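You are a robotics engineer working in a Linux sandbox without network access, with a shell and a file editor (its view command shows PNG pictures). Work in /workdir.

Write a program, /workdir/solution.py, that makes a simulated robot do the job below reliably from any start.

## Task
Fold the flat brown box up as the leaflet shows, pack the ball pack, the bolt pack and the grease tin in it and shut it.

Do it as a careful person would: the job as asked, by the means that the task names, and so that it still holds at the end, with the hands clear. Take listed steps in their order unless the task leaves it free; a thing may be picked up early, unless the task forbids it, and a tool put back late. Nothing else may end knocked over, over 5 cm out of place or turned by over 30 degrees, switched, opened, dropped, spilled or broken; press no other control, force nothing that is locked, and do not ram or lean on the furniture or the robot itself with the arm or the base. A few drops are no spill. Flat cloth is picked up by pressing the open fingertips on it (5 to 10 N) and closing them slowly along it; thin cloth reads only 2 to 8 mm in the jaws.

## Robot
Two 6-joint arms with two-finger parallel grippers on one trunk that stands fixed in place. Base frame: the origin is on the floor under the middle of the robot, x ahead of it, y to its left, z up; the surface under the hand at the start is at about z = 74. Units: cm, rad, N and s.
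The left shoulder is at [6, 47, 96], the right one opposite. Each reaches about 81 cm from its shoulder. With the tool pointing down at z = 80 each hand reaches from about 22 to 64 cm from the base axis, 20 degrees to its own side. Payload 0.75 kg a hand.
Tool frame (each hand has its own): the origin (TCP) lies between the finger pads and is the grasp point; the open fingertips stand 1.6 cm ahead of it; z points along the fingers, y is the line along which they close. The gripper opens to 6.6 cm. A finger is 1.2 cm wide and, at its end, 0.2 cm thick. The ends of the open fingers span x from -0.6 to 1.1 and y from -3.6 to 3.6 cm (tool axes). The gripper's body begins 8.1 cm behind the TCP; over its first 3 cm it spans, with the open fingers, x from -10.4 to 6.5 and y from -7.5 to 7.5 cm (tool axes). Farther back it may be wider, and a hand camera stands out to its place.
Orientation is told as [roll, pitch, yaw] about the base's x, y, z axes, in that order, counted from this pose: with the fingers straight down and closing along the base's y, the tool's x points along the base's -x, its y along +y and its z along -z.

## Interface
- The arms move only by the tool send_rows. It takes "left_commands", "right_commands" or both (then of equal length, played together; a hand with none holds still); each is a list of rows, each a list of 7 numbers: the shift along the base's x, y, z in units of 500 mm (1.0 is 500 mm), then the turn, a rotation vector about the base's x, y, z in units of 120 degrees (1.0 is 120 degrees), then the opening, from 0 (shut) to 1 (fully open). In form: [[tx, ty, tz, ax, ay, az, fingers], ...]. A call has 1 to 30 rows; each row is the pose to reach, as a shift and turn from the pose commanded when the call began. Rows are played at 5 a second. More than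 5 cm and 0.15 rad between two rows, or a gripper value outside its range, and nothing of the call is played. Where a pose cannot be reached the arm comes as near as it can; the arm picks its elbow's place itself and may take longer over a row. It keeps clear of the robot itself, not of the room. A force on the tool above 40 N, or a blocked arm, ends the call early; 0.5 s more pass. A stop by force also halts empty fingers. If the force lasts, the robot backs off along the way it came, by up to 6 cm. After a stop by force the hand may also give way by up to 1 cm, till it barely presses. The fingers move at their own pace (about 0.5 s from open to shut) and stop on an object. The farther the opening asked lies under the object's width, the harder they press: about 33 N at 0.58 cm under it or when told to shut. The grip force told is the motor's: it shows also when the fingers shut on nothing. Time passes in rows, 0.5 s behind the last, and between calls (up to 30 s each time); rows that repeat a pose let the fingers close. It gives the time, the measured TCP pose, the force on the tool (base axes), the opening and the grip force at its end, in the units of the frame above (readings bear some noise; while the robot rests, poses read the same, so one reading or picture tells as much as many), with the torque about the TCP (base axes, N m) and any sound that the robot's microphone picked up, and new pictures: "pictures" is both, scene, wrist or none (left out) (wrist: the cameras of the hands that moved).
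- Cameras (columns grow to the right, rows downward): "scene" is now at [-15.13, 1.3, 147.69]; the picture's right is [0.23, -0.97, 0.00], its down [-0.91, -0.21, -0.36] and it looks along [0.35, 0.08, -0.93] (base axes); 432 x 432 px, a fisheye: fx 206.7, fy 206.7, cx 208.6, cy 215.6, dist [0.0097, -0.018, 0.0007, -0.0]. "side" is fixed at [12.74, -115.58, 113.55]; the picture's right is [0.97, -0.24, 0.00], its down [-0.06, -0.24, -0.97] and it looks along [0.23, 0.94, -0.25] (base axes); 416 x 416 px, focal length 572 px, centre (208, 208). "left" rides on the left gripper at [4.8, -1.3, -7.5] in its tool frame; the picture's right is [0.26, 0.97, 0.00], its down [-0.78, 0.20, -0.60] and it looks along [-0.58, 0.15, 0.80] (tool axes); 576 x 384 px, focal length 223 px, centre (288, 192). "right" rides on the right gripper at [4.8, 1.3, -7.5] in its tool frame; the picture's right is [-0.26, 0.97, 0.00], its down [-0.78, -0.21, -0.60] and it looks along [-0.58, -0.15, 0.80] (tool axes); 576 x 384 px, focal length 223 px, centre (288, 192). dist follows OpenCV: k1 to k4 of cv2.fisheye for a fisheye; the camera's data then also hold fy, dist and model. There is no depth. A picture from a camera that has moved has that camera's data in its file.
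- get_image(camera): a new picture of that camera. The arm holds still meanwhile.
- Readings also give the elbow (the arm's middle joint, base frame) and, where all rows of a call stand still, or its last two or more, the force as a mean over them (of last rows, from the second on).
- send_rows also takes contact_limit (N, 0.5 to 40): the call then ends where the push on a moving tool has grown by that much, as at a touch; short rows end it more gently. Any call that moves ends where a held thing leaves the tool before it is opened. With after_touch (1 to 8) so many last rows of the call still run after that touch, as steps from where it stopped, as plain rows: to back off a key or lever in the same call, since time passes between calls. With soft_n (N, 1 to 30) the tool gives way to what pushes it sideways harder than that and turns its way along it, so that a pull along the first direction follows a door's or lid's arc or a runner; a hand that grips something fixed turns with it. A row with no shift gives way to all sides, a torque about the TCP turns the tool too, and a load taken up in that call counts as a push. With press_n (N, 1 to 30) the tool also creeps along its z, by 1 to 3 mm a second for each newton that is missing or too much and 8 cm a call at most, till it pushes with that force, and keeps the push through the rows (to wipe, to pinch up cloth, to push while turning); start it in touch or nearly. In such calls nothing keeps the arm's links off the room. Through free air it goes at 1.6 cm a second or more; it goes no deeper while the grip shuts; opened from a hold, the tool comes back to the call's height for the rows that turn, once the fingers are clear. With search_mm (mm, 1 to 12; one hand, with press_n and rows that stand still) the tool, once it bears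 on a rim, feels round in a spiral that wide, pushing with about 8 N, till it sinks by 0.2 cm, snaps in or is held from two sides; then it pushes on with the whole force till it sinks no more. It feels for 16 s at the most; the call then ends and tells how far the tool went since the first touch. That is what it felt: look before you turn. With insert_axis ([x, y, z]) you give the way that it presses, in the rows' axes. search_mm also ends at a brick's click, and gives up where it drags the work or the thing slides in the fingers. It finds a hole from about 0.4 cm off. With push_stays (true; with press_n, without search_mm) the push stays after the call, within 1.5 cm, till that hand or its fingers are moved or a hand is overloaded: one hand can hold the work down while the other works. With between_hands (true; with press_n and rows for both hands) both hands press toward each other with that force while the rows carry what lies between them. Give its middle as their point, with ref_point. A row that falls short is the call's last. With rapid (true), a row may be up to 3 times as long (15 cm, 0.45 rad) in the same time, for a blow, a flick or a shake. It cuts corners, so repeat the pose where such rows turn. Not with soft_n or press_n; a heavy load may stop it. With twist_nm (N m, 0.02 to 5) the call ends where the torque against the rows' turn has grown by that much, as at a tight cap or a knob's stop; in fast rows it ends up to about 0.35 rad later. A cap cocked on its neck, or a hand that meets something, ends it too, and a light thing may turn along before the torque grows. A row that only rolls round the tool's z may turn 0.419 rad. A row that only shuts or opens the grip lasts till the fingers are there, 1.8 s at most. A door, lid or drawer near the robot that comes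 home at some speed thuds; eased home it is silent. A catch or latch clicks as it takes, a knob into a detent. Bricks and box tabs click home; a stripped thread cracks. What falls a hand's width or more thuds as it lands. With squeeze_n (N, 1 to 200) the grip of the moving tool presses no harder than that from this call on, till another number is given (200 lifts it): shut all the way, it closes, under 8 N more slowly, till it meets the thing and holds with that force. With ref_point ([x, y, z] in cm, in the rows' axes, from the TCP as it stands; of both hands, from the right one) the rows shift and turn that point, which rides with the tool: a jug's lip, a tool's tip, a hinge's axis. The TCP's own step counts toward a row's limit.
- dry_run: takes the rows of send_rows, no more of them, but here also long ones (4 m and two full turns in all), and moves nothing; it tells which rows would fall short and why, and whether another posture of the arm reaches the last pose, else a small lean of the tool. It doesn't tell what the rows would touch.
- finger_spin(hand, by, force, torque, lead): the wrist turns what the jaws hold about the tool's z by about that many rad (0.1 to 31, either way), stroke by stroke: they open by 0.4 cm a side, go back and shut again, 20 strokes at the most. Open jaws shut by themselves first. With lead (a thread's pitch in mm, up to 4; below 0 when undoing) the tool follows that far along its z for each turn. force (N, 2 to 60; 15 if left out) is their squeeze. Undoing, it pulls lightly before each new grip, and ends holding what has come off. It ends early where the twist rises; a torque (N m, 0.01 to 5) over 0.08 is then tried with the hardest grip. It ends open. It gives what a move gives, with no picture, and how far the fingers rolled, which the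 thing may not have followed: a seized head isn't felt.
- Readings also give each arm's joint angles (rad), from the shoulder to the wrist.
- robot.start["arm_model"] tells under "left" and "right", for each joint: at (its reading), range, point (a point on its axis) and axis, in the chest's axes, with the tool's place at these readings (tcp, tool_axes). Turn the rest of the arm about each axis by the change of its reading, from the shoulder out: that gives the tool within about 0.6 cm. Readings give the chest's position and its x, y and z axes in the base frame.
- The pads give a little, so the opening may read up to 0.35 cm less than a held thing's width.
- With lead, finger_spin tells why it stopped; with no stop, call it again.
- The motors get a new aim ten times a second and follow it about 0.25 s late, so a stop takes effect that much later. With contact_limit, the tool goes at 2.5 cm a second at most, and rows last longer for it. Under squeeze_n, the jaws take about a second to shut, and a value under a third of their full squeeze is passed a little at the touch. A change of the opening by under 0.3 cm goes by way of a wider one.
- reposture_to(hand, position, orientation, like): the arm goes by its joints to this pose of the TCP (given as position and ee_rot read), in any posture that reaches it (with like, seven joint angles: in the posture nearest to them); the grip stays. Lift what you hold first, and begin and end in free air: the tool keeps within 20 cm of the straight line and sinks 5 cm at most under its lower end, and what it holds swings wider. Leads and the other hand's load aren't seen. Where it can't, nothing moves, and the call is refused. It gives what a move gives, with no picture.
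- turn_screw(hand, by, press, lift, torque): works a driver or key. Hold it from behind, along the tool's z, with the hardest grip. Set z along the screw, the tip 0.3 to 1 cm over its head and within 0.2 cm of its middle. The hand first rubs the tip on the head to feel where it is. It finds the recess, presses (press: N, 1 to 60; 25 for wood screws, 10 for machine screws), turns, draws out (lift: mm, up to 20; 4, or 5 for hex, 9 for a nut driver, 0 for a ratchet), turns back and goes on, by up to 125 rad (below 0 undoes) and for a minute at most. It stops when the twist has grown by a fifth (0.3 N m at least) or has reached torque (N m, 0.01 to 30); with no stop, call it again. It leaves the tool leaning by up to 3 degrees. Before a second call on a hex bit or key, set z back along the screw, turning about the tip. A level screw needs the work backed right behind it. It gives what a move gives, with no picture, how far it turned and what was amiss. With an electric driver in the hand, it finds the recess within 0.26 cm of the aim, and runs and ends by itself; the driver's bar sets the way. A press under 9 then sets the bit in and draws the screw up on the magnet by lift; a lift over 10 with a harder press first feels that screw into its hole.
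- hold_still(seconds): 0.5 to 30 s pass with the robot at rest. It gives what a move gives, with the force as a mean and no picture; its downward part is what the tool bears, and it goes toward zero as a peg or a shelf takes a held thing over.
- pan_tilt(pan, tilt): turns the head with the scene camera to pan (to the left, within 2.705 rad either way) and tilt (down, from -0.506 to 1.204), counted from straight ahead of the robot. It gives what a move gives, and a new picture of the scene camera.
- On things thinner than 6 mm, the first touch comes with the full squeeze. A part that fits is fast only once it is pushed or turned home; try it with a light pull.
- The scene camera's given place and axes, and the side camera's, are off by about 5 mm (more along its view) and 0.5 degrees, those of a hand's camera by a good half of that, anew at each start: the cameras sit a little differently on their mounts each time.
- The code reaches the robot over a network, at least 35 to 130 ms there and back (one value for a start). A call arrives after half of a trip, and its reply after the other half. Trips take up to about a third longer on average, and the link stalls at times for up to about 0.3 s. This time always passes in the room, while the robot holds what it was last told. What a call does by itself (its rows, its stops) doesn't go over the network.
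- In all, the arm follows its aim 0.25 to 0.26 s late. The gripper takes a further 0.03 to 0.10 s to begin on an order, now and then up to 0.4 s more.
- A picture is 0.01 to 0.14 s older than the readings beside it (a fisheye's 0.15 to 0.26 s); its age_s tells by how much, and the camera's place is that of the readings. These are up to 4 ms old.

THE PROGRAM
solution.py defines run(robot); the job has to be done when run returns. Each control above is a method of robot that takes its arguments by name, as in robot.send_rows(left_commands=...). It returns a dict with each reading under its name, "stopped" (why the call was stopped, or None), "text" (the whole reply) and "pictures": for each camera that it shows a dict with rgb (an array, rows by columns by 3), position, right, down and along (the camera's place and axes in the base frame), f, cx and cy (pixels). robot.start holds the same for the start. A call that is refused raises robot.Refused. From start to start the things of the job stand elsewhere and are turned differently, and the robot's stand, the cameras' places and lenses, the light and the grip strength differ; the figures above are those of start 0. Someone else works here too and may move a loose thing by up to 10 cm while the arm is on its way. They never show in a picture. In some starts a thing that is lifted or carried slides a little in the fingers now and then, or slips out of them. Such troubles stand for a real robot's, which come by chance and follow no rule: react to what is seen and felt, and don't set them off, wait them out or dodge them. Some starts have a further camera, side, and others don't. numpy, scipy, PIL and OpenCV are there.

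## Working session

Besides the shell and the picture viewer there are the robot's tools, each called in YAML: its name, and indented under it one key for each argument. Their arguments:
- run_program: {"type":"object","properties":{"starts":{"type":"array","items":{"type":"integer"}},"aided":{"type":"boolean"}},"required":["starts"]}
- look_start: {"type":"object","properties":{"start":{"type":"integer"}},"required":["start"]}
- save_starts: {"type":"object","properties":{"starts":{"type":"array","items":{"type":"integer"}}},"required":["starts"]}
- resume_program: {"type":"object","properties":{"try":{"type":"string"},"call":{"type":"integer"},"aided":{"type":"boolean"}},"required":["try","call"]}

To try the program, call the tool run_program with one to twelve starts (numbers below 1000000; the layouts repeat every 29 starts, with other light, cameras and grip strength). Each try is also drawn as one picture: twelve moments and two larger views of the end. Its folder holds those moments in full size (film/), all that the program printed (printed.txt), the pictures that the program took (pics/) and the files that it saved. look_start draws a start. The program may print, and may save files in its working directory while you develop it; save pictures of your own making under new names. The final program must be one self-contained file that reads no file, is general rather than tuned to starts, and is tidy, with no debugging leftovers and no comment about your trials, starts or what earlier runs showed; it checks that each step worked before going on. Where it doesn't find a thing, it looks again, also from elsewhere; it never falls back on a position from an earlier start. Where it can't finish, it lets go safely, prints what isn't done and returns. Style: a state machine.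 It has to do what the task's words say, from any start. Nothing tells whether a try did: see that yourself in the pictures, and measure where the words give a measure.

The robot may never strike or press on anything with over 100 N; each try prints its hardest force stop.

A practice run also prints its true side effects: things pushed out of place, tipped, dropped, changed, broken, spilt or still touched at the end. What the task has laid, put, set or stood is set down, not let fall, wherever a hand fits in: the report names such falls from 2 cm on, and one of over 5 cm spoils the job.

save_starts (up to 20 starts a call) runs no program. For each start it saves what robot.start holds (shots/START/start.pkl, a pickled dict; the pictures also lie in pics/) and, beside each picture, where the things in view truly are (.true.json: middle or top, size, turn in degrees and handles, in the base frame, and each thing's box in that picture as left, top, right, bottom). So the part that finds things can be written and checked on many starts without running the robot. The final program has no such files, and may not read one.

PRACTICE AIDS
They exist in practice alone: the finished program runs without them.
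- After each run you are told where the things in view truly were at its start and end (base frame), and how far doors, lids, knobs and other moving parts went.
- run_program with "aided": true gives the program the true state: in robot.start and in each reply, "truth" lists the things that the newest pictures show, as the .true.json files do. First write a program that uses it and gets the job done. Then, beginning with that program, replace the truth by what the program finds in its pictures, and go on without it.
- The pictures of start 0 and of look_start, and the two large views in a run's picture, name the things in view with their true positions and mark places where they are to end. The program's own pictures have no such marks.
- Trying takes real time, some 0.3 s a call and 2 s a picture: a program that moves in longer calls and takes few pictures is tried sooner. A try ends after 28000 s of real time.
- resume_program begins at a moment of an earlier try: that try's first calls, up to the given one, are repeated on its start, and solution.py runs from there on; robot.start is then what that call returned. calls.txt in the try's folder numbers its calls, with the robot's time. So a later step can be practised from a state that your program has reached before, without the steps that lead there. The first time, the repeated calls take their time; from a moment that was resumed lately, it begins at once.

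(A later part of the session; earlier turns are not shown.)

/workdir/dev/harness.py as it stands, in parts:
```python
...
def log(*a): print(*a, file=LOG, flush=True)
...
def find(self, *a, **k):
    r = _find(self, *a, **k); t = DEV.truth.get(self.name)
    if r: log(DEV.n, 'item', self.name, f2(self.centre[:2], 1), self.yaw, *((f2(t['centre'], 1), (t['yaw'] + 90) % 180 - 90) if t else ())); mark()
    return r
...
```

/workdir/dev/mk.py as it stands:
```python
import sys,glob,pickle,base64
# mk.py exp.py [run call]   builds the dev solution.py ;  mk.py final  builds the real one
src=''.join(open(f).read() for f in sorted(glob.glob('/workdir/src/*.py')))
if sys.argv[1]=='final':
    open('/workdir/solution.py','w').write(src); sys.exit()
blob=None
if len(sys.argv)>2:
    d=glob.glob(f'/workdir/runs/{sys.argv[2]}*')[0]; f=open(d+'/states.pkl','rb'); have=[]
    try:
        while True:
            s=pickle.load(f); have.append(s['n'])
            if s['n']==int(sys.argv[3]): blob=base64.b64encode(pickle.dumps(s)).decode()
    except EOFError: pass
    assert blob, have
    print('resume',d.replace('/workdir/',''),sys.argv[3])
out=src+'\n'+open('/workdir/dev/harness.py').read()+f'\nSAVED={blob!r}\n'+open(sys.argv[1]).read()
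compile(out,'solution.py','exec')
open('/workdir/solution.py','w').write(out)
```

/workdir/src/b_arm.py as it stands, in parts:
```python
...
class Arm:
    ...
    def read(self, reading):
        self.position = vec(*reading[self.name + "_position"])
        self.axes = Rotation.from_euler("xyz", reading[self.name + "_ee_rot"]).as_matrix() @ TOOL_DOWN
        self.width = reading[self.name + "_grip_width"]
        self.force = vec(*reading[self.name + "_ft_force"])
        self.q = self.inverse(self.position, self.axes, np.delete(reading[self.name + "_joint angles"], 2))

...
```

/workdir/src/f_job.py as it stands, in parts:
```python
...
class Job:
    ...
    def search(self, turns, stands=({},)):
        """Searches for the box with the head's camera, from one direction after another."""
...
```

```bash
cd /workdir && for s in 155 153; do echo $s; sed -n '/== fold up the front wall/,/== raise the lid/p' runs/076_start$s/log.txt | sed -E 's/FS=.*NBE=[0-9\/]+//' | cut -c1-170; done
```

```text
155
== fold up the front wall 174 t=321
175 t=323 |l [0.02 16.77 8.69] d[0.02 0.02 0.12] e0.4 F[6 -4 -3] w6.57
176 t=325 |r [-0.01 -3.23 1.96] d[-0.01 0.07 0.05] e0.2 F[1 0 3] w6.58
177 see right 0 est[38.1 0.2] 2.0 T[38.2 0.1 74.2] 2 
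178 t=327 |r [-0.13 -3.28 0.30] d[-0.13 0.02 -0.12] e0.3 F[-0 2 23] w6.58
179 t=329 |l [-0.05 16.59 1.87] d[-0.05 0.04 0.10] e0.3 F[-4 4 2] w6.57
180 see left 1 est[38.1 0.2] 2.1 T[38.2 0.1 74.1] 2 
181 t=332 |l [-0.14 15.88 0.51] d[-0.14 -0.07 -0.06] e1.1 F[-4 20 7] w6.63 |r [-0.15 -3.35 0.30] d[-0.13 -0.01 -0.12] e0.4 F[1 -5 22] w6.58
182 t=336 |l [0.07 14.91 3.69] d[0.07 -0.12 0.10] e2.2 F[-2 18 4] w6.63
182 pry 13 0 -> 0.17
183 t=337 |l [0.01 16.59 4.08] d[0.01 -0.16 0.01] e0.6 F[4 -4 -3] w6.58 |r [-0.10 -3.50 0.31] d[-0.08 -0.17 -0.11] e0.3 F[-2 -0 23] w6.58
184 t=339 |l [-0.05 16.59 1.73] d[-0.05 0.04 -0.04] e0.2 F[-4 2 2] w6.58
185 see left 1 est[38.0 0.1] 2.3 T[38.2 -0.1 74.1] 2  WT=5/-0 IW=-0/6
186 t=341 |l [-0.25 15.80 0.51] d[-0.25 -0.15 -0.06] e0.8 F[-4 15 7] w6.60 |r [-0.10 -3.41 0.30] d[-0.10 -0.19 -0.11] e0.4 F[-1 -4 23] w6.58
187 t=346 |l [-0.08 14.90 3.15] d[-0.08 -0.13 0.16] e1.9 F[-3 15 1] w6.60
187 pry 8 0.6 -> 0.22
188 t=347 |l [0.00 13.14 4.60] d[0.00 -0.27 0.15] e1.2 F[-1 6 -2] w6.60 |r [-0.07 -3.47 0.29] d[-0.07 -0.25 -0.12] e0.4 F[-1 1 25] w6.58
189 t=351 |l [0.37 5.36 5.90] d[0.37 -0.10 0.22] e1.3 F[-3 8 1] w6.60
191 t=363 |l [0.21 10.69 12.38] d[0.21 0.03 -0.01] e0.2 F[1 0 -4] w6.57
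192 favours {'front wall': 20.0, 'wall top': 2.4000000000000004, 'inner wall': 6.0} {'front wall': 5.0, 'wall top': 0.6000000000000001, 'inner wall': 1.5} -> 0.67
192 favours {'front wall': 35.0, 'wall top': 4.199999999999999, 'inner wall': 10.5} {'front wall': 20.0, 'wall top': 2.4000000000000004, 'inner wall': 6.0} -> 0.79
192 favours {'front wall': 50, 'wall top': 6, 'inner wall': 15} {'front wall': 35.0, 'wall top': 4.199999999999999, 'inner wall': 10.5} -> 0.86
192 see left 1 est[38.2 0.1] 2.2 T[38.3 -0.3 74.1] 2  FW=50/50 WT=6/1 IW=16/20
193 peek scene est[38.2 0.1] 2.2 T[38.3 -0.3 74.1] 2  FW=50/50 WT=6/1 IW=16/20
== roll the front wall over the ears 193 t=363
194 t=366 |l [-0.19 15.13 4.83] d[-0.19 -0.06 -0.04] e0.6 F[-3 2 3] w3.00
195 t=370 |l [0.08 7.57 5.22] d[0.08 0.12 -0.06] e0.8 F[0 2 8] w2.79
196   ! stopped in row 6 (left hand): the held thing left the tool; the commanded pose is now the measured one
197 t=374 |l [-0.25 7.50 3.78] d[-0.25 0.08 -0.49] e1.0 F[3 -4 6] w2.24 |r [-0.18 -3.46 0.31] d[-0.05 -0.29 -0.11] e0.9 F[-3 -5 24] w6.58
197 t=374 |l [-0.25 7.50 3.78] d[-0.25 0.08 -0.49] e1.0 F[3 -4 6] w2.24
198 t=377 |r [-0.03 -14.21 9.74] d[-0.03 -0.21 -0.26] e0.4 F[4 4 -2] w6.58
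199 t=379 |l [-0.08 6.77 2.88] d[-0.08 0.02 -0.10] e0.3 F[-3 3 4] w3.21
200 peek scene est[38.2 0.1] 2.2 T[38.2 -0.2 74.1] 2  FW=58/86 WT=58/67 IW=58/73
== lock its tabs 200 t=379
201 t=381 |l [-0.13 7.27 1.08] d[-0.13 0.27 -0.07] e0.4 F[-2 5 5] w2.78
202 t=383 |l [-0.03 7.80 1.09] d[-0.03 -0.00 -0.06] e0.4 F[5 -6 -2] w0.85
203 t=386 |l [-0.25 8.34 0.42] d[-0.25 0.54 -0.53] e1.0 F[1 -2 -4] w0.89
204 t=387 |r [0.05 -16.09 1.83] d[0.05 -0.09 -0.04] e0.2 F[0 -0 1] w6.58
205 see right 1 est[38.0 0.5] 2.1 T[38.0 0.4 74.3] 2 tilt1  FW=90/90 WT=90/73 IW=90/107
206 t=389 |r [-0.02 -15.79 0.33] d[-0.02 0.21 -0.04] e0.7 F[-0 1 9] w6.55
207 t=391 |l [-0.05 7.78 0.66] d[-0.20 0.43 -0.28] e0.8 F[2 -4 -2] w6.61
208 t=393 |l [0.24 7.61 9.76] d[0.09 0.26 -0.19] e0.4 F[0 -1 -3] w6.61
209 favours {'front wall': 35.800000000000004, 'wall top': 35.800000000000004, 'inner wall': 35.800000000000004} {'front wall': 8.950000000000001, 'wall top': 8.950000000
209 favours {'front wall': 62.65, 'wall top': 62.65, 'inner wall': 62.65} {'front wall': 35.800000000000004, 'wall top': 35.800000000000004, 'inner wall': 35.800000000000
209 favours {'front wall': 89.5, 'wall top': 89.5, 'inner wall': 89.5} {'front wall': 62.65, 'wall top': 62.65, 'inner wall': 62.65} -> 0.99
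209 see left 1 est[38.1 0.7] 2.3 T[38.1 0.4 74.2] 2  FW=91/90 WT=88/72 IW=90/106
210 t=397 |l [-0.10 7.56 6.54] d[-0.10 -0.19 0.04] e0.7 F[-0 0 2] w0.02
211   ! heard: click, click
211 t=400 |l [-0.14 7.75 5.62] d[-0.14 0.00 0.02] e0.2 F[-1 0 6] w0.02
212 t=402 |l [-0.03 7.89 12.55] d[-0.03 0.14 -0.05] e0.6 F[0 0 -2] w0.02 |r [-0.29 -15.91 7.28] d[-0.10 0.21 -0.09] e0.2 F[1 -0 -3] w6.57
214 see left 1 est[38.1 0.5] 2.0 T[38.1 0.4 74.2] 2  FW=89/90 WT=89/81 IW=90/98
214 see scene 1 est[38.1 0.6] 1.9 T[38.1 0.4 74.2] 2  FW=90/90 WT=90/81 IW=90/98
215 peek scene est[38.1 0.6] 1.9 T[38.1 0.4 74.2] 2  FW=90/90 WT=90/81 IW=90/98
== raise the lid 215 t=402
153
== fold up the front wall 183 t=323
184 t=324 |l [0.17 16.58 8.28] d[0.17 -0.17 -0.29] e0.3 F[5 -5 -2] w6.55
185 t=326 |r [0.04 -3.34 1.65] d[0.04 -0.04 -0.26] e0.3 F[1 1 2] w6.60
186 see right 0 est[37.7 0.6] 1.2 T[37.9 0.3 74.2] 1 
187 t=328 |r [-0.08 -3.56 0.26] d[-0.08 -0.26 -0.15] e0.9 F[1 1 21] w6.60
188 t=330 |l [0.24 16.42 1.61] d[0.24 -0.13 -0.16] e0.4 F[-2 2 0] w6.55
189 see left 1 est[37.8 0.5] 1.4 T[37.9 0.3 74.1] 1 
190 t=332 |l [-0.01 15.80 0.62] d[-0.01 -0.15 0.04] e1.0 F[-5 22 8] w6.59 |r [-0.19 -3.50 0.25] d[-0.11 -0.30 -0.16] e1.0 F[-0 -9 19] w6.59
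191 t=337 |l [-0.60 12.91 4.38] d[-0.60 -2.12 0.79] e2.4 F[2 5 -1] w6.58
191 pry 13 0 -> 2.34
192 favours {'wall top': 42} {'wall top': 2} -> 0.87
193 t=338 |l [-0.01 16.52 4.20] d[-0.01 -0.23 0.12] e0.3 F[4 -4 -3] w6.55 |r [-0.18 -3.51 0.28] d[-0.11 -0.31 -0.13] e0.9 F[0 -0 22] w6.59
194 t=339 |l [-0.10 16.67 1.73] d[-0.10 0.12 -0.04] e0.6 F[-2 4 2] w6.55
195 see left 1 est[37.8 0.4] 1.0 T[37.9 0.2 74.1] 1  WT=12/5 IW=0/12
196 t=342 |l [-0.43 15.27 0.67] d[-0.43 -0.68 0.09] e0.8 F[-5 11 4] w6.59 |r [-0.18 -3.40 0.27] d[-0.12 -0.32 -0.14] e0.9 F[2 -4 20] w6.59
197 t=346 |l [-0.26 13.55 3.68] d[-0.26 -1.47 0.69] e2.3 F[1 6 -2] w6.59
197 pry 8 0.6 -> 1.65
198 favours {'wall top': 42} {'wall top': 2} -> 0.88
199 t=348 |l [-0.29 12.88 4.75] d[-0.29 -0.53 0.29] e1.0 F[-3 4 -3] w6.59 |r [-0.18 -3.39 0.28] d[-0.12 -0.31 -0.13] e1.1 F[0 -1 21] w6.59
200 t=352 |l [0.30 5.33 5.88] d[0.30 -0.13 0.20] e0.9 F[-3 8 1] w6.59
202 t=363 |l [-0.19 10.74 12.34] d[-0.19 0.08 -0.06] e0.1 F[-0 0 -4] w6.58
203 favours {'front wall': 20.0, 'wall top': 2.4000000000000004, 'inner wall': 6.0} {'front wall': 5.0, 'wall top': 0.6000000000000001, 'inner wall': 1.5} -> 0.64
203 favours {'front wall': 35.0, 'wall top': 4.199999999999999, 'inner wall': 10.5} {'front wall': 20.0, 'wall top': 2.4000000000000004, 'inner wall': 6.0} -> 0.66
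203 favours {'front wall': 50, 'wall top': 6, 'inner wall': 15} {'front wall': 35.0, 'wall top': 4.199999999999999, 'inner wall': 10.5} -> 0.9
203 see left 1 est[37.8 0.4] 1.0 T[37.9 0.2 74.1] 1  FW=50/51 WT=6/6 IW=15/14
204 peek scene est[37.8 0.4] 1.0 T[37.9 0.2 74.1] 1  FW=50/51 WT=6/6 IW=15/14
== roll the front wall over the ears 204 t=363
205 t=366 |l [-0.04 15.06 4.97] d[-0.04 -0.13 0.10] e0.3 F[-3 2 3] w3.03
206 t=370 |l [0.24 7.67 5.32] d[0.24 0.22 0.04] e0.4 F[-1 4 9] w2.73
207 t=373 |l [0.24 7.51 4.25] d[0.24 0.09 -0.02] e0.6 F[-2 3 9] w2.39
208 t=376 |r [-0.04 -14.04 10.17] d[-0.04 -0.04 0.17] e0.1 F[5 4 -2] w6.60
209 t=377 |l [0.13 6.72 3.20] d[0.13 -0.04 0.22] e0.5 F[-5 6 6] w3.31
210 peek scene est[37.8 0.4] 1.0 T[38.0 0.3 74.1] 1  FW=58/90 WT=58/98 IW=58/31
== lock its tabs 210 t=377
211 t=379 |l [0.23 7.01 1.41] d[0.23 0.01 0.26] e0.5 F[-2 2 5] w2.84
212 t=381 |l [0.13 7.40 1.51] d[0.13 -0.40 0.36] e0.8 F[4 -6 -1] w2.25
213 t=383 |l [0.31 6.94 1.23] d[0.31 0.09 0.08] e0.1 F[-4 6 3] w3.19
214 t=385 |l [0.11 7.37 1.46] d[0.11 -0.43 0.31] e0.8 F[4 -6 -2] w1.84
215 t=387 |l [-0.02 7.00 1.22] d[-0.02 -0.05 0.07] e0.3 F[-2 3 1] w2.69
216 t=388 |l [-0.09 7.38 1.39] d[-0.09 -0.42 0.24] e0.6 F[4 -6 -1] w1.46
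217 t=390 |l [-0.22 7.30 0.99] d[-0.22 0.05 -0.16] e0.4 F[-4 7 2] w2.42
218 t=392 |l [-0.11 7.70 1.09] d[-0.11 -0.10 -0.06] e0.1 F[4 -7 -0] w0.85
219   ! heard: click, click
219 t=395 |l [-0.31 8.13 0.51] d[-0.31 0.33 -0.44] e0.9 F[1 -3 -0] w0.89
220 t=396 |r [0.02 -15.97 1.84] d[0.02 0.03 -0.03] e0.1 F[0 0 2] w6.60
221 see right 1 est[37.5 0.5] 0.7 T[37.6 0.5 74.4] 1 tilt1  FW=90/90 WT=90/82 IW=90/98
222 t=398 |r [-0.06 -16.16 0.33] d[-0.06 -0.16 -0.05] e0.2 F[3 2 12] w6.57
223 t=399 |l [0.03 7.92 0.71] d[-0.20 0.24 -0.25] e0.7 F[1 -2 -4] w6.60
224 t=401 |l [0.21 7.63 9.86] d[-0.03 -0.05 -0.09] e0.4 F[-0 1 -3] w6.60
225 t=405 |l [-0.09 7.68 6.51] d[-0.09 -0.07 0.01] e0.5 F[2 -1 2] w0.00
226 t=408 |l [-0.06 7.79 5.57] d[-0.06 0.04 -0.03] e0.4 F[-2 3 4] w0.00
227 t=410 |l [-0.14 7.78 12.51] d[-0.13 0.03 -0.09] e0.5 F[-1 1 -4] w0.00 |r [-0.02 -16.00 7.39] d[-0.02 -0.00 0.02] e0.2 F[1 -0 -3] w6.59
229 see left 1 est[37.4 0.5] 0.7 T[37.7 0.5 74.2] 1  FW=89/90 WT=89/89 IW=90/90
229 see scene 1 est[37.5 0.5] 0.7 T[37.7 0.5 74.2] 1  FW=90/90 WT=90/89 IW=90/90
230 peek scene est[37.5 0.5] 0.7 T[37.7 0.5 74.2] 1  FW=90/90 WT=90/89 IW=90/90
== raise the lid 230 t=410
```

```bash
cd /workdir && python3 - <<'EOF'
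import glob,re
for f in sorted(glob.glob('runs/0[5-7]*/log.txt')):
    L=open(f).read()
    if '== fold up the front wall' not in L or int(f[5:8])<53: continue
    def at(state,k=-1):
        m=[x for x in re.findall(r'peek scene (.*)\n== '+state,L)]
        if not m: return None
        return tuple(int((re.search(n+r'=\S+?/(\S+)',m[k]) or [0,0])[1]) for n in ('FW','WT','IW'))
    end=re.findall(r'END (.*)',L)
    e=tuple(int((re.search(n+r'=\S+?/(\S+)',end[0]) or [0,0])[1]) for n in ('FW','WT','IW')) if end else None
    roll=L[L.find('== roll the'):L.find('== lock its')]
    print(f[5:17],at('roll the',0),at('lock its',0),e,'left' if 'left the tool' in roll else '', L.count('== roll the'))
EOF
```

```text
053_start0/l (48, 2, 17) (90, 89, 40) (90, 87, 92)  1
053_start1/l (48, 3, 20) (90, 70, 62) (90, 86, 93)  1
053_start12/ (48, 6, 13) (90, 96, 26) (90, 89, 90)  1
053_start17/ (48, 6, 12) (90, 97, 27) (90, 89, 90)  1
053_start18/ (48, 1, 21) (90, 17, 117) (-1, 4, 44)  1
053_start19/ (51, 8, 8) (89, 98, 22) (90, 89, 91)  1
053_start2/l (51, 5, 15) (90, 91, 34) (90, 88, 91)  1
053_start3/l (51, 4, 16) (88, 95, 34) (90, 89, 90)  1
053_start4/l (50, 6, 12) (89, 97, 27) (90, 89, 90)  1
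053_start7/l (48, 3, 16) (90, 92, 33) (90, 89, 90)  1
053_start8/l (51, 11, 9) (90, 98, 22) (90, 90, 90)  1
053_start9/l (48, 7, 10) (88, 95, 24) (90, 89, 90)  1
054_start18/ (50, 13, 21) (89, 68, 66) (-2, 33, 49)  1
055_start18/ (49, 2, 19) (90, 97, 38) (90, 87, 93) left 3
057_start18/ (49, 3, 19) (90, 94, 38) (90, 90, 90)  1
058_start18/ (49, 2, 20) (88, 94, 40) (90, 90, 90) left 1
059_start18/ (48, 4, 20) (89, 96, 39) (90, 94, 85) left 2
060_start18/ (47, 2, 20) (90, 94, 37) (90, 90, 90)  3
061_start30/ (50, 5, 12) (88, 97, 35) (90, 89, 90)  1
061_start31/ (49, 3, 21) (90, 96, 38) (90, 89, 90)  1
061_start32/ (49, 1, 20) (88, 90, 41) (90, 89, 90)  1
061_start33/ (51, 5, 13) (88, 97, 31) (90, 89, 90)  1
061_start38/ (51, 8, 12) (88, 97, 36) (90, 87, 92)  1
061_start39/ (51, 6, 13) (88, 97, 34) (90, 89, 90)  1
061_start41/ (51, 5, 13) (90, 98, 30) (90, 89, 90)  1
061_start43/ (46, 0, 12) (90, 98, 32) (90, 89, 91)  1
061_start45/ (50, 8, 14) (88, 97, 36) (90, 89, 90)  1
061_start46/ (49, 8, 11) (88, 97, 32) (90, 89, 90)  1
061_start47/ (51, 2, 17) (89, 97, 36) (90, 89, 90) left 1
061_start48/ (50, 7, 9) (88, 97, 31) (90, 88, 91)  1
065_start49/ (49, 6, 8) (88, 97, 32) (90, 88, 91)  1
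065_start50/ (48, 6, 14) (88, 97, 33) (90, 89, 91)  1
065_start52/ (49, 3, 18) (88, 95, 34) (90, 89, 90) left 1
065_start53/ (50, 2, 18) (88, 97, 34) (90, 89, 90)  1
065_start56/ (49, 1, 21) (89, 90, 48) (90, 83, 96) left 2
067_start58/ (49, 1, 15) (88, 97, 34) (90, 88, 91)  1
067_start59/ (50, 10, 9) (88, 97, 28) (90, 89, 90)  1
067_start60/ (51, 0, 11) (88, 97, 33) (90, 89, 90) left 1
067_start65/ (48, 9, 8) (90, 98, 34) (90, 89, 90)  1
067_start67/ (51, 1, 17) (88, 96, 34) (90, 88, 91)  1
067_start69/ (50, 3, 18) (90, 97, 36) (90, 89, 90) left 1
067_start70/ (48, 1, 20) (88, 96, 40) (90, 89, 90)  1
067_start78/ (49, 1, 19) (88, 90, 42) (90, 89, 90) left 1
067_start79/ (49, 2, 19) (88, 96, 36) (90, 89, 90)  1
067_start80/ (49, 8, 11) (88, 97, 27) (90, 89, 90)  1
067_start82/ (50, 4, 18) (88, 95, 33) (90, 89, 90)  1
067_start85/ (49, 1, 20) (90, 96, 38) (90, 89, 90)  1
073_start116 (48, 3, 16) (88, 96, 32) (90, 89, 90)  1
073_start118 (51, 4, 17) (88, 96, 36) (90, 88, 91)  1
073_start120 (48, 2, 12) (88, 97, 30) (90, 89, 90)  1
073_start123 (48, 2, 18) (88, 96, 36) (90, 90, 90)  1
073_start125 (51, 1, 13) (90, 97, 31) (90, 87, 92)  1
073_start129 (48, 2, 18) (88, 93, 47) (90, 88, 91)  1
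073_start134 (50, 1, 20) (90, 96, 35) (90, 89, 90)  1
073_start136 (50, 3, 18) (90, 97, 34) (90, 89, 90)  1
073_start137 (50, 6, 11) (88, 96, 39) (90, 89, 90) left 1
073_start139 (51, 6, 16) (88, 96, 32) (90, 88, 91)  1
073_start140 (50, 4, 16) (88, 97, 33) (90, 89, 90)  1
073_start143 (49, 1, 20) (88, 96, 38) (90, 89, 90) left 1
076_start146 (50, 4, 15) (88, 96, 37) (90, 88, 91)  1
076_start148 (51, 7, 12) (88, 97, 31) (90, 89, 90)  1
076_start150 (51, 6, 13) (90, 98, 31) (90, 89, 91)  1
076_start153 (51, 6, 14) (90, 98, 31) (90, 88, 91)  1
076_start155 (50, 1, 20) (86, 67, 73) (90, 79, 100) left 1
076_start157 (48, 9, 9) (90, 97, 35) (90, 86, 93)  1
076_start160 (49, 5, 17) (88, 97, 36) (90, 89, 90)  1
076_start165 (50, 6, 15) (88, 97, 33) (90, 88, 91)  1
076_start166 (49, 7, 11) (88, 97, 30) (90, 89, 90)  1
076_start168 (50, 1, 19) (88, 96, 35) (90, 88, 91)  1
076_start169 (50, 4, 16) (88, 97, 36) (90, 89, 90)  1
076_start172 (50, 2, 18) (89, 97, 38) (90, 88, 91)  1
```

```bash
cd /workdir && python3 dev/mk.py final && python3 - <<'EOF'
import ast,re,collections
s=open('solution.py').read(); t=ast.parse(s)
print(len(s.split('\n')),'lines; long:',[i+1 for i,l in enumerate(s.split('\n')) if len(l)>120])
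names=collections.Counter(re.findall(r'[A-Za-z_]\w*',s))
defs=set()
for n in ast.walk(t):
    if isinstance(n,(ast.FunctionDef,ast.ClassDef)): defs.add(n.name)
    if isinstance(n,ast.Name) and isinstance(n.ctx,ast.Store): defs.add(n.id)
    if isinstance(n,ast.Attribute) and isinstance(n.ctx,ast.Store): defs.add(n.attr)
    if isinstance(n,ast.arg): defs.add(n.arg)
    if isinstance(n,(ast.Import,ast.ImportFrom)):
        for a in n.names: defs.add(a.asname or a.name)
print('used once:',[d for d in defs if names[d]<2])
# unused locals / args per function
for f in ast.walk(t):
    if isinstance(f,ast.FunctionDef):
        st={n.id for n in ast.walk(f) if isinstance(n,ast.Name) and isinstance(n.ctx,ast.Store)}|{a.arg for a in f.args.args}
        ld={n.id for n in ast.walk(f) if isinstance(n,ast.Name) and isinstance(n.ctx,ast.Load)}
        u=st-ld-{'_','self'}
        if u: print(f.name,u)
print([l for l in s.split('\n') if re.search(r'open\(|truth|debug|trial|start \d|run \d|TODO|print\(',l)])
EOF
grep -n "#" solution.py | grep -v "^[0-9]*: *# ---" | cut -c1-150; python3 -m pyflakes solution.py 2>&1 | head
```

```text
1641 lines; long: []
used once: []
['            print(f"Trouble in \'{state}\': {trouble}")', '                print("Not done:", ", ".join(order[order.index(state):-1]))', '    print("The box is folded, packed and shut.")']
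59:# Box frame: origin on the table under the middle of the box floor, y toward the
60:# front wall, x toward the far side wall. Outlines run anticlockwise on the flat blank.
82:PANELS = {  # name: parent, a point on the crease, the crease's axis, outline
163:TIP = vec(0.38, 0, 1.55)  # between the fingertips, tool frame
165:FRICTION_LAG = vec(0.0053, 0.0115, 0.007, 0.002, 0.0013, 0.004)  # rad; the shoulder's goes with its load
166:SAG = vec(0, 0.0054, 0.001, 0, 0.004, 0)  # rad per N m of the hand's weight
167:STIFFNESS = vec(80, 250, 200, 25, 120, 25)  # N m per rad
420:        self.half_brown = dict.fromkeys((*HANDS, "scene"), 0.3)  # for each camera, the shade between card and table
775:WITHIN_REACH = ((20, 71), (-9, 47))  # of the left hand, in x and y
844:        self.aside = min(self.left - 3.6, INNER_END + 8)  # the y at which things are out of the card's way
864:TIP_CORNER = 0.52  # from the middle of a fingertip to its corner
865:DOUBLE_WALL = 0.92  # the most that the jaws read on the front wall when its tabs stand over their slots
867:ON_FRONT_WALL, ON_FLOOR = (0, 10.5, 25), (0, 2, 15)  # where the left hand presses on the card, and its lean
868:OVER_THINGS, OVER_WALL = 2.8, 7.3  # how high things are carried
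869:SHUT_PLACE = (37.5, -4, 0)  # where both hands reach round the box to shut it
871:PINCHES = {  # on the flat blank: where the fingertips go, and how the hand lies
876:HOLD = 22  # N with which one hand pins the card while the other folds it
1053:        yaw = 0 if lean > 30 and yaw > -38 else -90  # the way on which the wrist needn't pass through straight
1138:            box.x[Tracker.PLACE] = x, y, np.radians(yaw - alone * twist / 2)  # under one hand it may not turn along
1587:LID_STANDS = {"raise the lid": RISING, "tip the lid over": FALLING, "tuck in the flap": FALLING}  # on coming back
python3.13: No module named pyflakes
```

View /workdir/runs/076_start155/film.png

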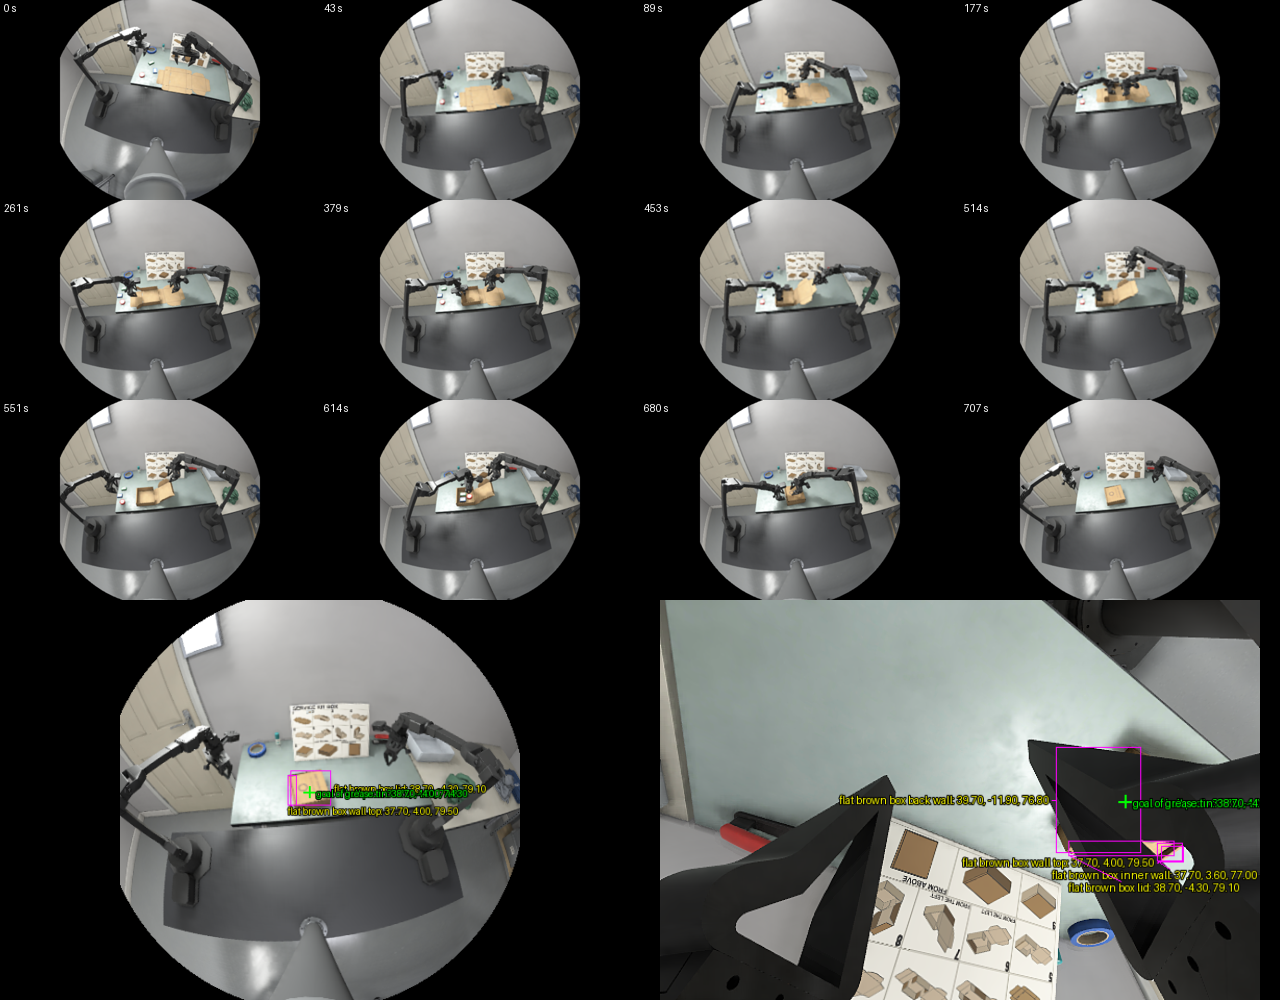

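```bash
cd /workdir && cp solution.py keep/solution_077.py && md5sum solution.py
```

```text
070c368b1d18ec51422e62d71bdfefed  solution.py
```

run_program:
  starts: [194,195,197,198,201,174,176,178,181,183,187,192]

```text
start 194: the program ran to its end; ended at 727 s after 391 calls; force stops 0; side effects: none; picture: runs/077_start194/film.png
truly, at the start (base frame, cm): flat brown box middle [43.7, -23.2, 74.1], turned 156.0 degrees; ball pack middle [66.2, 11.2, 75.0], turned 110.0 degrees; flat brown box inside top [43.7, -23.4, 74.3], turned 156.0 degrees; bolt pack middle [52.9, -0.8, 75.0], turned 49.0 degrees; grease tin middle [56.5, 10.2, 75.0], turned -149.0 degrees; flat brown box right side middle [33.4, -18.6, 74.1], turned to -0.0 degrees (shut 90.0, open 0.0); flat brown box right front ear middle [37.8, -8.8, 74.1], turned to -0.0 degrees (shut 90.0, open 0.0); flat brown box right back ear middle [29.0, -28.5, 74.1], turned to 0.0 degrees (shut 90.0, open 0.0); flat brown box front wall middle [48.1, -13.3, 74.1], turned to -0.0 degrees (shut 90.0, open 0.0); flat brown box back wall middle [39.3, -33.1, 74.1], turned to -0.0 degrees (shut 90.0, open 0.0); flat brown box wall top middle [49.3, -10.6, 74.1], turned to -0.0 degrees (shut 90.0, open 0.0); flat brown box inner wall middle [50.5, -7.9, 74.1], turned to -0.0 degrees (shut 90.0, open 0.0); flat brown box right lid wing middle [25.6, -38.7, 74.1], turned to 0.0 degrees (shut 90.0, open 0.0); flat brown box left side middle [54.1, -27.8, 74.1], turned to -0.0 degrees (shut 90.0, open 0.0); flat brown box lid middle [35.1, -42.5, 74.1], turned to -0.0 degrees (shut 90.0, open 0.0); flat brown box left front ear middle [58.4, -18.0, 74.1], turned to -0.0 degrees (shut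 90.0, open 0.0)
truly, at the end (base frame, cm): flat brown box middle [38.4, -3.1, 74.1], turned -174.0 degrees; ball pack middle [35.1, -0.8, 75.3], turned 95.0 degrees; flat brown box inside top [38.4, -3.3, 74.3], turned -174.0 degrees; bolt pack middle [41.3, -0.2, 75.3], turned -84.0 degrees; grease tin middle [38.8, -6.8, 75.3], turned 172.0 degrees; flat brown box wall top middle [37.5, 4.7, 79.5], turned to 89.1 degrees (shut 90.0, open 0.0); flat brown box front wall middle [37.5, 5.0, 76.8], turned to 89.5 degrees (shut 90.0, open 0.0); flat brown box inner wall middle [37.6, 4.3, 76.8], turned to 90.2 degrees (shut 90.0, open 0.0); flat brown box left front ear middle [43.2, 5.3, 76.8], turned to 89.6 degrees (shut 90.0, open 0.0); flat brown box lid flap middle [37.6, 4.0, 76.6], turned to 88.2 degrees (shut 90.0, open 0.0); flat brown box right front ear middle [31.8, 4.1, 76.8], turned to 89.6 degrees (shut 90.0, open 0.0); flat brown box right back ear middle [33.5, -11.5, 76.8], turned to 90.0 degrees (shut 90.0, open 0.0); flat brown box back wall middle [39.2, -11.2, 76.8], turned to 90.4 degrees (shut 90.0, open 0.0); flat brown box left back ear middle [44.9, -10.3, 76.8], turned to 90.0 degrees (shut 90.0, open 0.0); flat brown box lid middle [38.4, -3.6, 79.1], turned to 92.0 degrees (shut 90.0, open 0.0); flat brown box left lid wing middle [46.6, -2.4, 77.1], turned to 88.1 degrees (shut 90.0, open 0.0)
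truly, parts that move: flat brown box right side turns from 90 (shut) to 0 (open) degrees: -0 at the start, -0.2 to 153 on the way, 89.7 at the end; flat brown box right front ear turns from 90 (shut) to 0 (open) degrees: -0 at the start, -52.7 to 144.7 on the way, 89.6 at the end; flat brown box right back ear turns from 90 (shut) to 0 (open) degrees: 0 at the start, -52.6 to 145.2 on the way, 90 at the end; flat brown box front wall turns from 90 (shut) to 0 (open) degrees: -0 at the start, -0.5 to 90.5 on the way, 89.5 at the end; flat brown box back wall turns from 90 (shut) to 0 (open) degrees: -0 at the start, -0.8 to 90.5 on the way, 90.4 at the end; flat brown box wall top turns from 90 (shut) to 0 (open) degrees: -0 at the start, -0.3 to 97.4 on the way, 89.1 at the end; flat brown box inner wall turns from 90 (shut) to 0 (open) degrees: -0 at the start, -0 to 109.1 on the way, 90.2 at the end; flat brown box right lid wing turns from 90 (shut) to 0 (open) degrees: 0 at the start, 0 to 116.1 on the way, 88 at the end
The box is folded, packed and shut.

start 195: the program ran to its end; ended at 696 s after 360 calls; force stops 0; side effects: none; picture: runs/077_start195/film.png
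truly, at the start (base frame, cm): flat brown box middle [43.5, -19.5, 74.1], turned 161.0 degrees; ball pack middle [44.4, 12.3, 75.0], turned 61.0 degrees; flat brown box inside top [43.4, -19.7, 74.3], turned 161.0 degrees; bolt pack middle [51.4, 23.3, 75.0], turned -80.0 degrees; grease tin middle [54.1, 11.0, 75.0], turned -128.0 degrees; flat brown box back wall middle [40.0, -29.8, 74.1], turned to -0.0 degrees (shut 90.0, open 0.0); flat brown box right side middle [32.8, -15.9, 74.1], turned to -0.0 degrees (shut 90.0, open 0.0); flat brown box right back ear middle [29.3, -26.0, 74.2], turned to 0.0 degrees (shut 90.0, open 0.0); flat brown box left side middle [54.2, -23.2, 74.1], turned to -0.0 degrees (shut 90.0, open 0.0); flat brown box left back ear middle [50.7, -33.4, 74.2], turned to 0.0 degrees (shut 90.0, open 0.0); flat brown box front wall middle [47.0, -9.3, 74.1], turned to -0.0 degrees (shut 90.0, open 0.0); flat brown box lid middle [36.6, -39.5, 74.1], turned to 0.0 degrees (shut 90.0, open 0.0); flat brown box right front ear middle [36.3, -5.7, 74.1], turned to -0.0 degrees (shut 90.0, open 0.0); flat brown box right lid wing middle [26.8, -36.5, 74.1], turned to 0.0 degrees (shut 90.0, open 0.0); flat brown box wall top middle [47.9, -6.5, 74.1], turned to 0.0 degrees (shut 90.0, open 0.0); flat brown box left lid wing middle [46.2, -43.2, 74.1], turned to 0.0 degrees (shut 90.0, open 0.0)
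truly, at the end (base frame, cm): flat brown box middle [38.6, -3.3, 74.1], turned -173.0 degrees; ball pack middle [35.4, -0.7, 75.3], turned 96.0 degrees; flat brown box inside top [38.6, -3.4, 74.3], turned -173.0 degrees; bolt pack middle [41.7, -0.2, 75.3], turned -83.0 degrees; grease tin middle [39.1, -6.9, 75.3], turned -138.0 degrees; flat brown box wall top middle [37.6, 4.5, 79.5], turned to 87.4 degrees (shut 90.0, open 0.0); flat brown box front wall middle [37.6, 4.9, 76.8], turned to 89.5 degrees (shut 90.0, open 0.0); flat brown box right back ear middle [33.8, -11.7, 76.8], turned to 90.0 degrees (shut 90.0, open 0.0); flat brown box left front ear middle [43.3, 5.2, 76.8], turned to 89.6 degrees (shut 90.0, open 0.0); flat brown box inner wall middle [37.7, 4.1, 76.9], turned to 91.8 degrees (shut 90.0, open 0.0); flat brown box back wall middle [39.5, -11.4, 76.8], turned to 90.4 degrees (shut 90.0, open 0.0); flat brown box lid flap middle [37.7, 3.8, 76.6], turned to 88.2 degrees (shut 90.0, open 0.0); flat brown box right front ear middle [31.9, 3.8, 76.8], turned to 89.6 degrees (shut 90.0, open 0.0); flat brown box left back ear middle [45.2, -10.4, 76.8], turned to 90.0 degrees (shut 90.0, open 0.0); flat brown box lid middle [38.6, -3.7, 79.1], turned to 92.0 degrees (shut 90.0, open 0.0); flat brown box right lid wing middle [30.4, -4.5, 77.1], turned to 88.0 degrees (shut 90.0, open 0.0)
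truly, parts that move: flat brown box back wall turns from 90 (shut) to 0 (open) degrees: -0 at the start, -0.9 to 90.5 on the way, 90.4 at the end; flat brown box right side turns from 90 (shut) to 0 (open) degrees: -0 at the start, -0 to 153.2 on the way, 89.5 at the end; flat brown box right back ear turns from 90 (shut) to 0 (open) degrees: 0 at the start, -53.2 to 144.4 on the way, 90 at the end; flat brown box left side turns from 90 (shut) to 0 (open) degrees: -0 at the start, -0 to 158.5 on the way, 89.5 at the end; flat brown box left back ear turns from 90 (shut) to 0 (open) degrees: 0 at the start, -67.9 to 144.8 on the way, 90 at the end; flat brown box front wall turns from 90 (shut) to 0 (open) degrees: -0 at the start, -0.1 to 90.5 on the way, 89.5 at the end; flat brown box lid turns from 90 (shut) to 0 (open) degrees: 0 at the start, -3.5 to 92 on the way, 92 at the end; flat brown box right front ear turns from 90 (shut) to 0 (open) degrees: -0 at the start, -53.3 to 144.3 on the way, 89.6 at the end
The box is folded, packed and shut.

start 197: the program ran to its end; ended at 723 s after 354 calls; force stops 0; side effects: none; picture: runs/077_start197/film.png
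truly, at the start (base frame, cm): flat brown box middle [39.8, -19.7, 74.1], turned 176.0 degrees; ball pack middle [29.0, 14.4, 75.0], turned 83.0 degrees; flat brown box inside top [39.8, -19.9, 74.3], turned 176.0 degrees; bolt pack middle [55.1, 12.4, 75.0], turned -121.0 degrees; grease tin middle [44.1, 22.3, 75.0], turned 108.0 degrees; flat brown box right side middle [28.5, -19.0, 74.1], turned to -0.0 degrees (shut 90.0, open 0.0); flat brown box front wall middle [40.5, -8.9, 74.1], turned to -0.0 degrees (shut 90.0, open 0.0); flat brown box back wall middle [39.1, -30.5, 74.1], turned to -0.0 degrees (shut 90.0, open 0.0); flat brown box right front ear middle [29.2, -8.2, 74.1], turned to -0.0 degrees (shut 90.0, open 0.0); flat brown box right back ear middle [27.8, -29.7, 74.1], turned to 0.0 degrees (shut 90.0, open 0.0); flat brown box wall top middle [40.7, -5.9, 74.1], turned to -0.0 degrees (shut 90.0, open 0.0); flat brown box left side middle [51.1, -20.4, 74.1], turned to -0.0 degrees (shut 90.0, open 0.0); flat brown box inner wall middle [40.9, -3.0, 74.1], turned to -0.0 degrees (shut 90.0, open 0.0); flat brown box left front ear middle [51.7, -9.7, 74.1], turned to -0.0 degrees (shut 90.0, open 0.0); flat brown box left back ear middle [50.4, -31.2, 74.1], turned to 0.0 degrees (shut 90.0, open 0.0); leaflet middle [64.4, -18.7, 87.3], turned -92.0 degrees
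truly, at the end (base frame, cm): flat brown box middle [37.6, -3.1, 74.1], turned -175.0 degrees; ball pack middle [34.5, -0.6, 75.3], turned 94.0 degrees; flat brown box inside top [37.6, -3.2, 74.3], turned -175.0 degrees; bolt pack middle [40.5, 0.0, 75.3], turned 93.0 degrees; grease tin middle [37.8, -6.6, 75.3], turned 110.0 degrees; flat brown box wall top middle [36.9, 4.8, 79.5], turned to 88.7 degrees (shut 90.0, open 0.0); flat brown box front wall middle [36.9, 5.1, 76.8], turned to 89.5 degrees (shut 90.0, open 0.0); flat brown box inner wall middle [37.0, 4.4, 76.9], turned to 90.5 degrees (shut 90.0, open 0.0); flat brown box left front ear middle [42.6, 5.2, 76.8], turned to 89.6 degrees (shut 90.0, open 0.0); flat brown box right front ear middle [31.2, 4.3, 76.8], turned to 89.6 degrees (shut 90.0, open 0.0); flat brown box lid flap middle [37.0, 4.1, 76.6], turned to 88.2 degrees (shut 90.0, open 0.0); flat brown box right back ear middle [32.5, -11.3, 76.8], turned to 90.0 degrees (shut 90.0, open 0.0); flat brown box back wall middle [38.2, -11.2, 76.8], turned to 90.4 degrees (shut 90.0, open 0.0); flat brown box left back ear middle [43.9, -10.4, 76.8], turned to 90.0 degrees (shut 90.0, open 0.0); leaflet middle [64.4, -18.7, 87.3], turned -92.0 degrees; flat brown box lid middle [37.6, -3.5, 79.1], turned to 92.0 degrees (shut 90.0, open 0.0)
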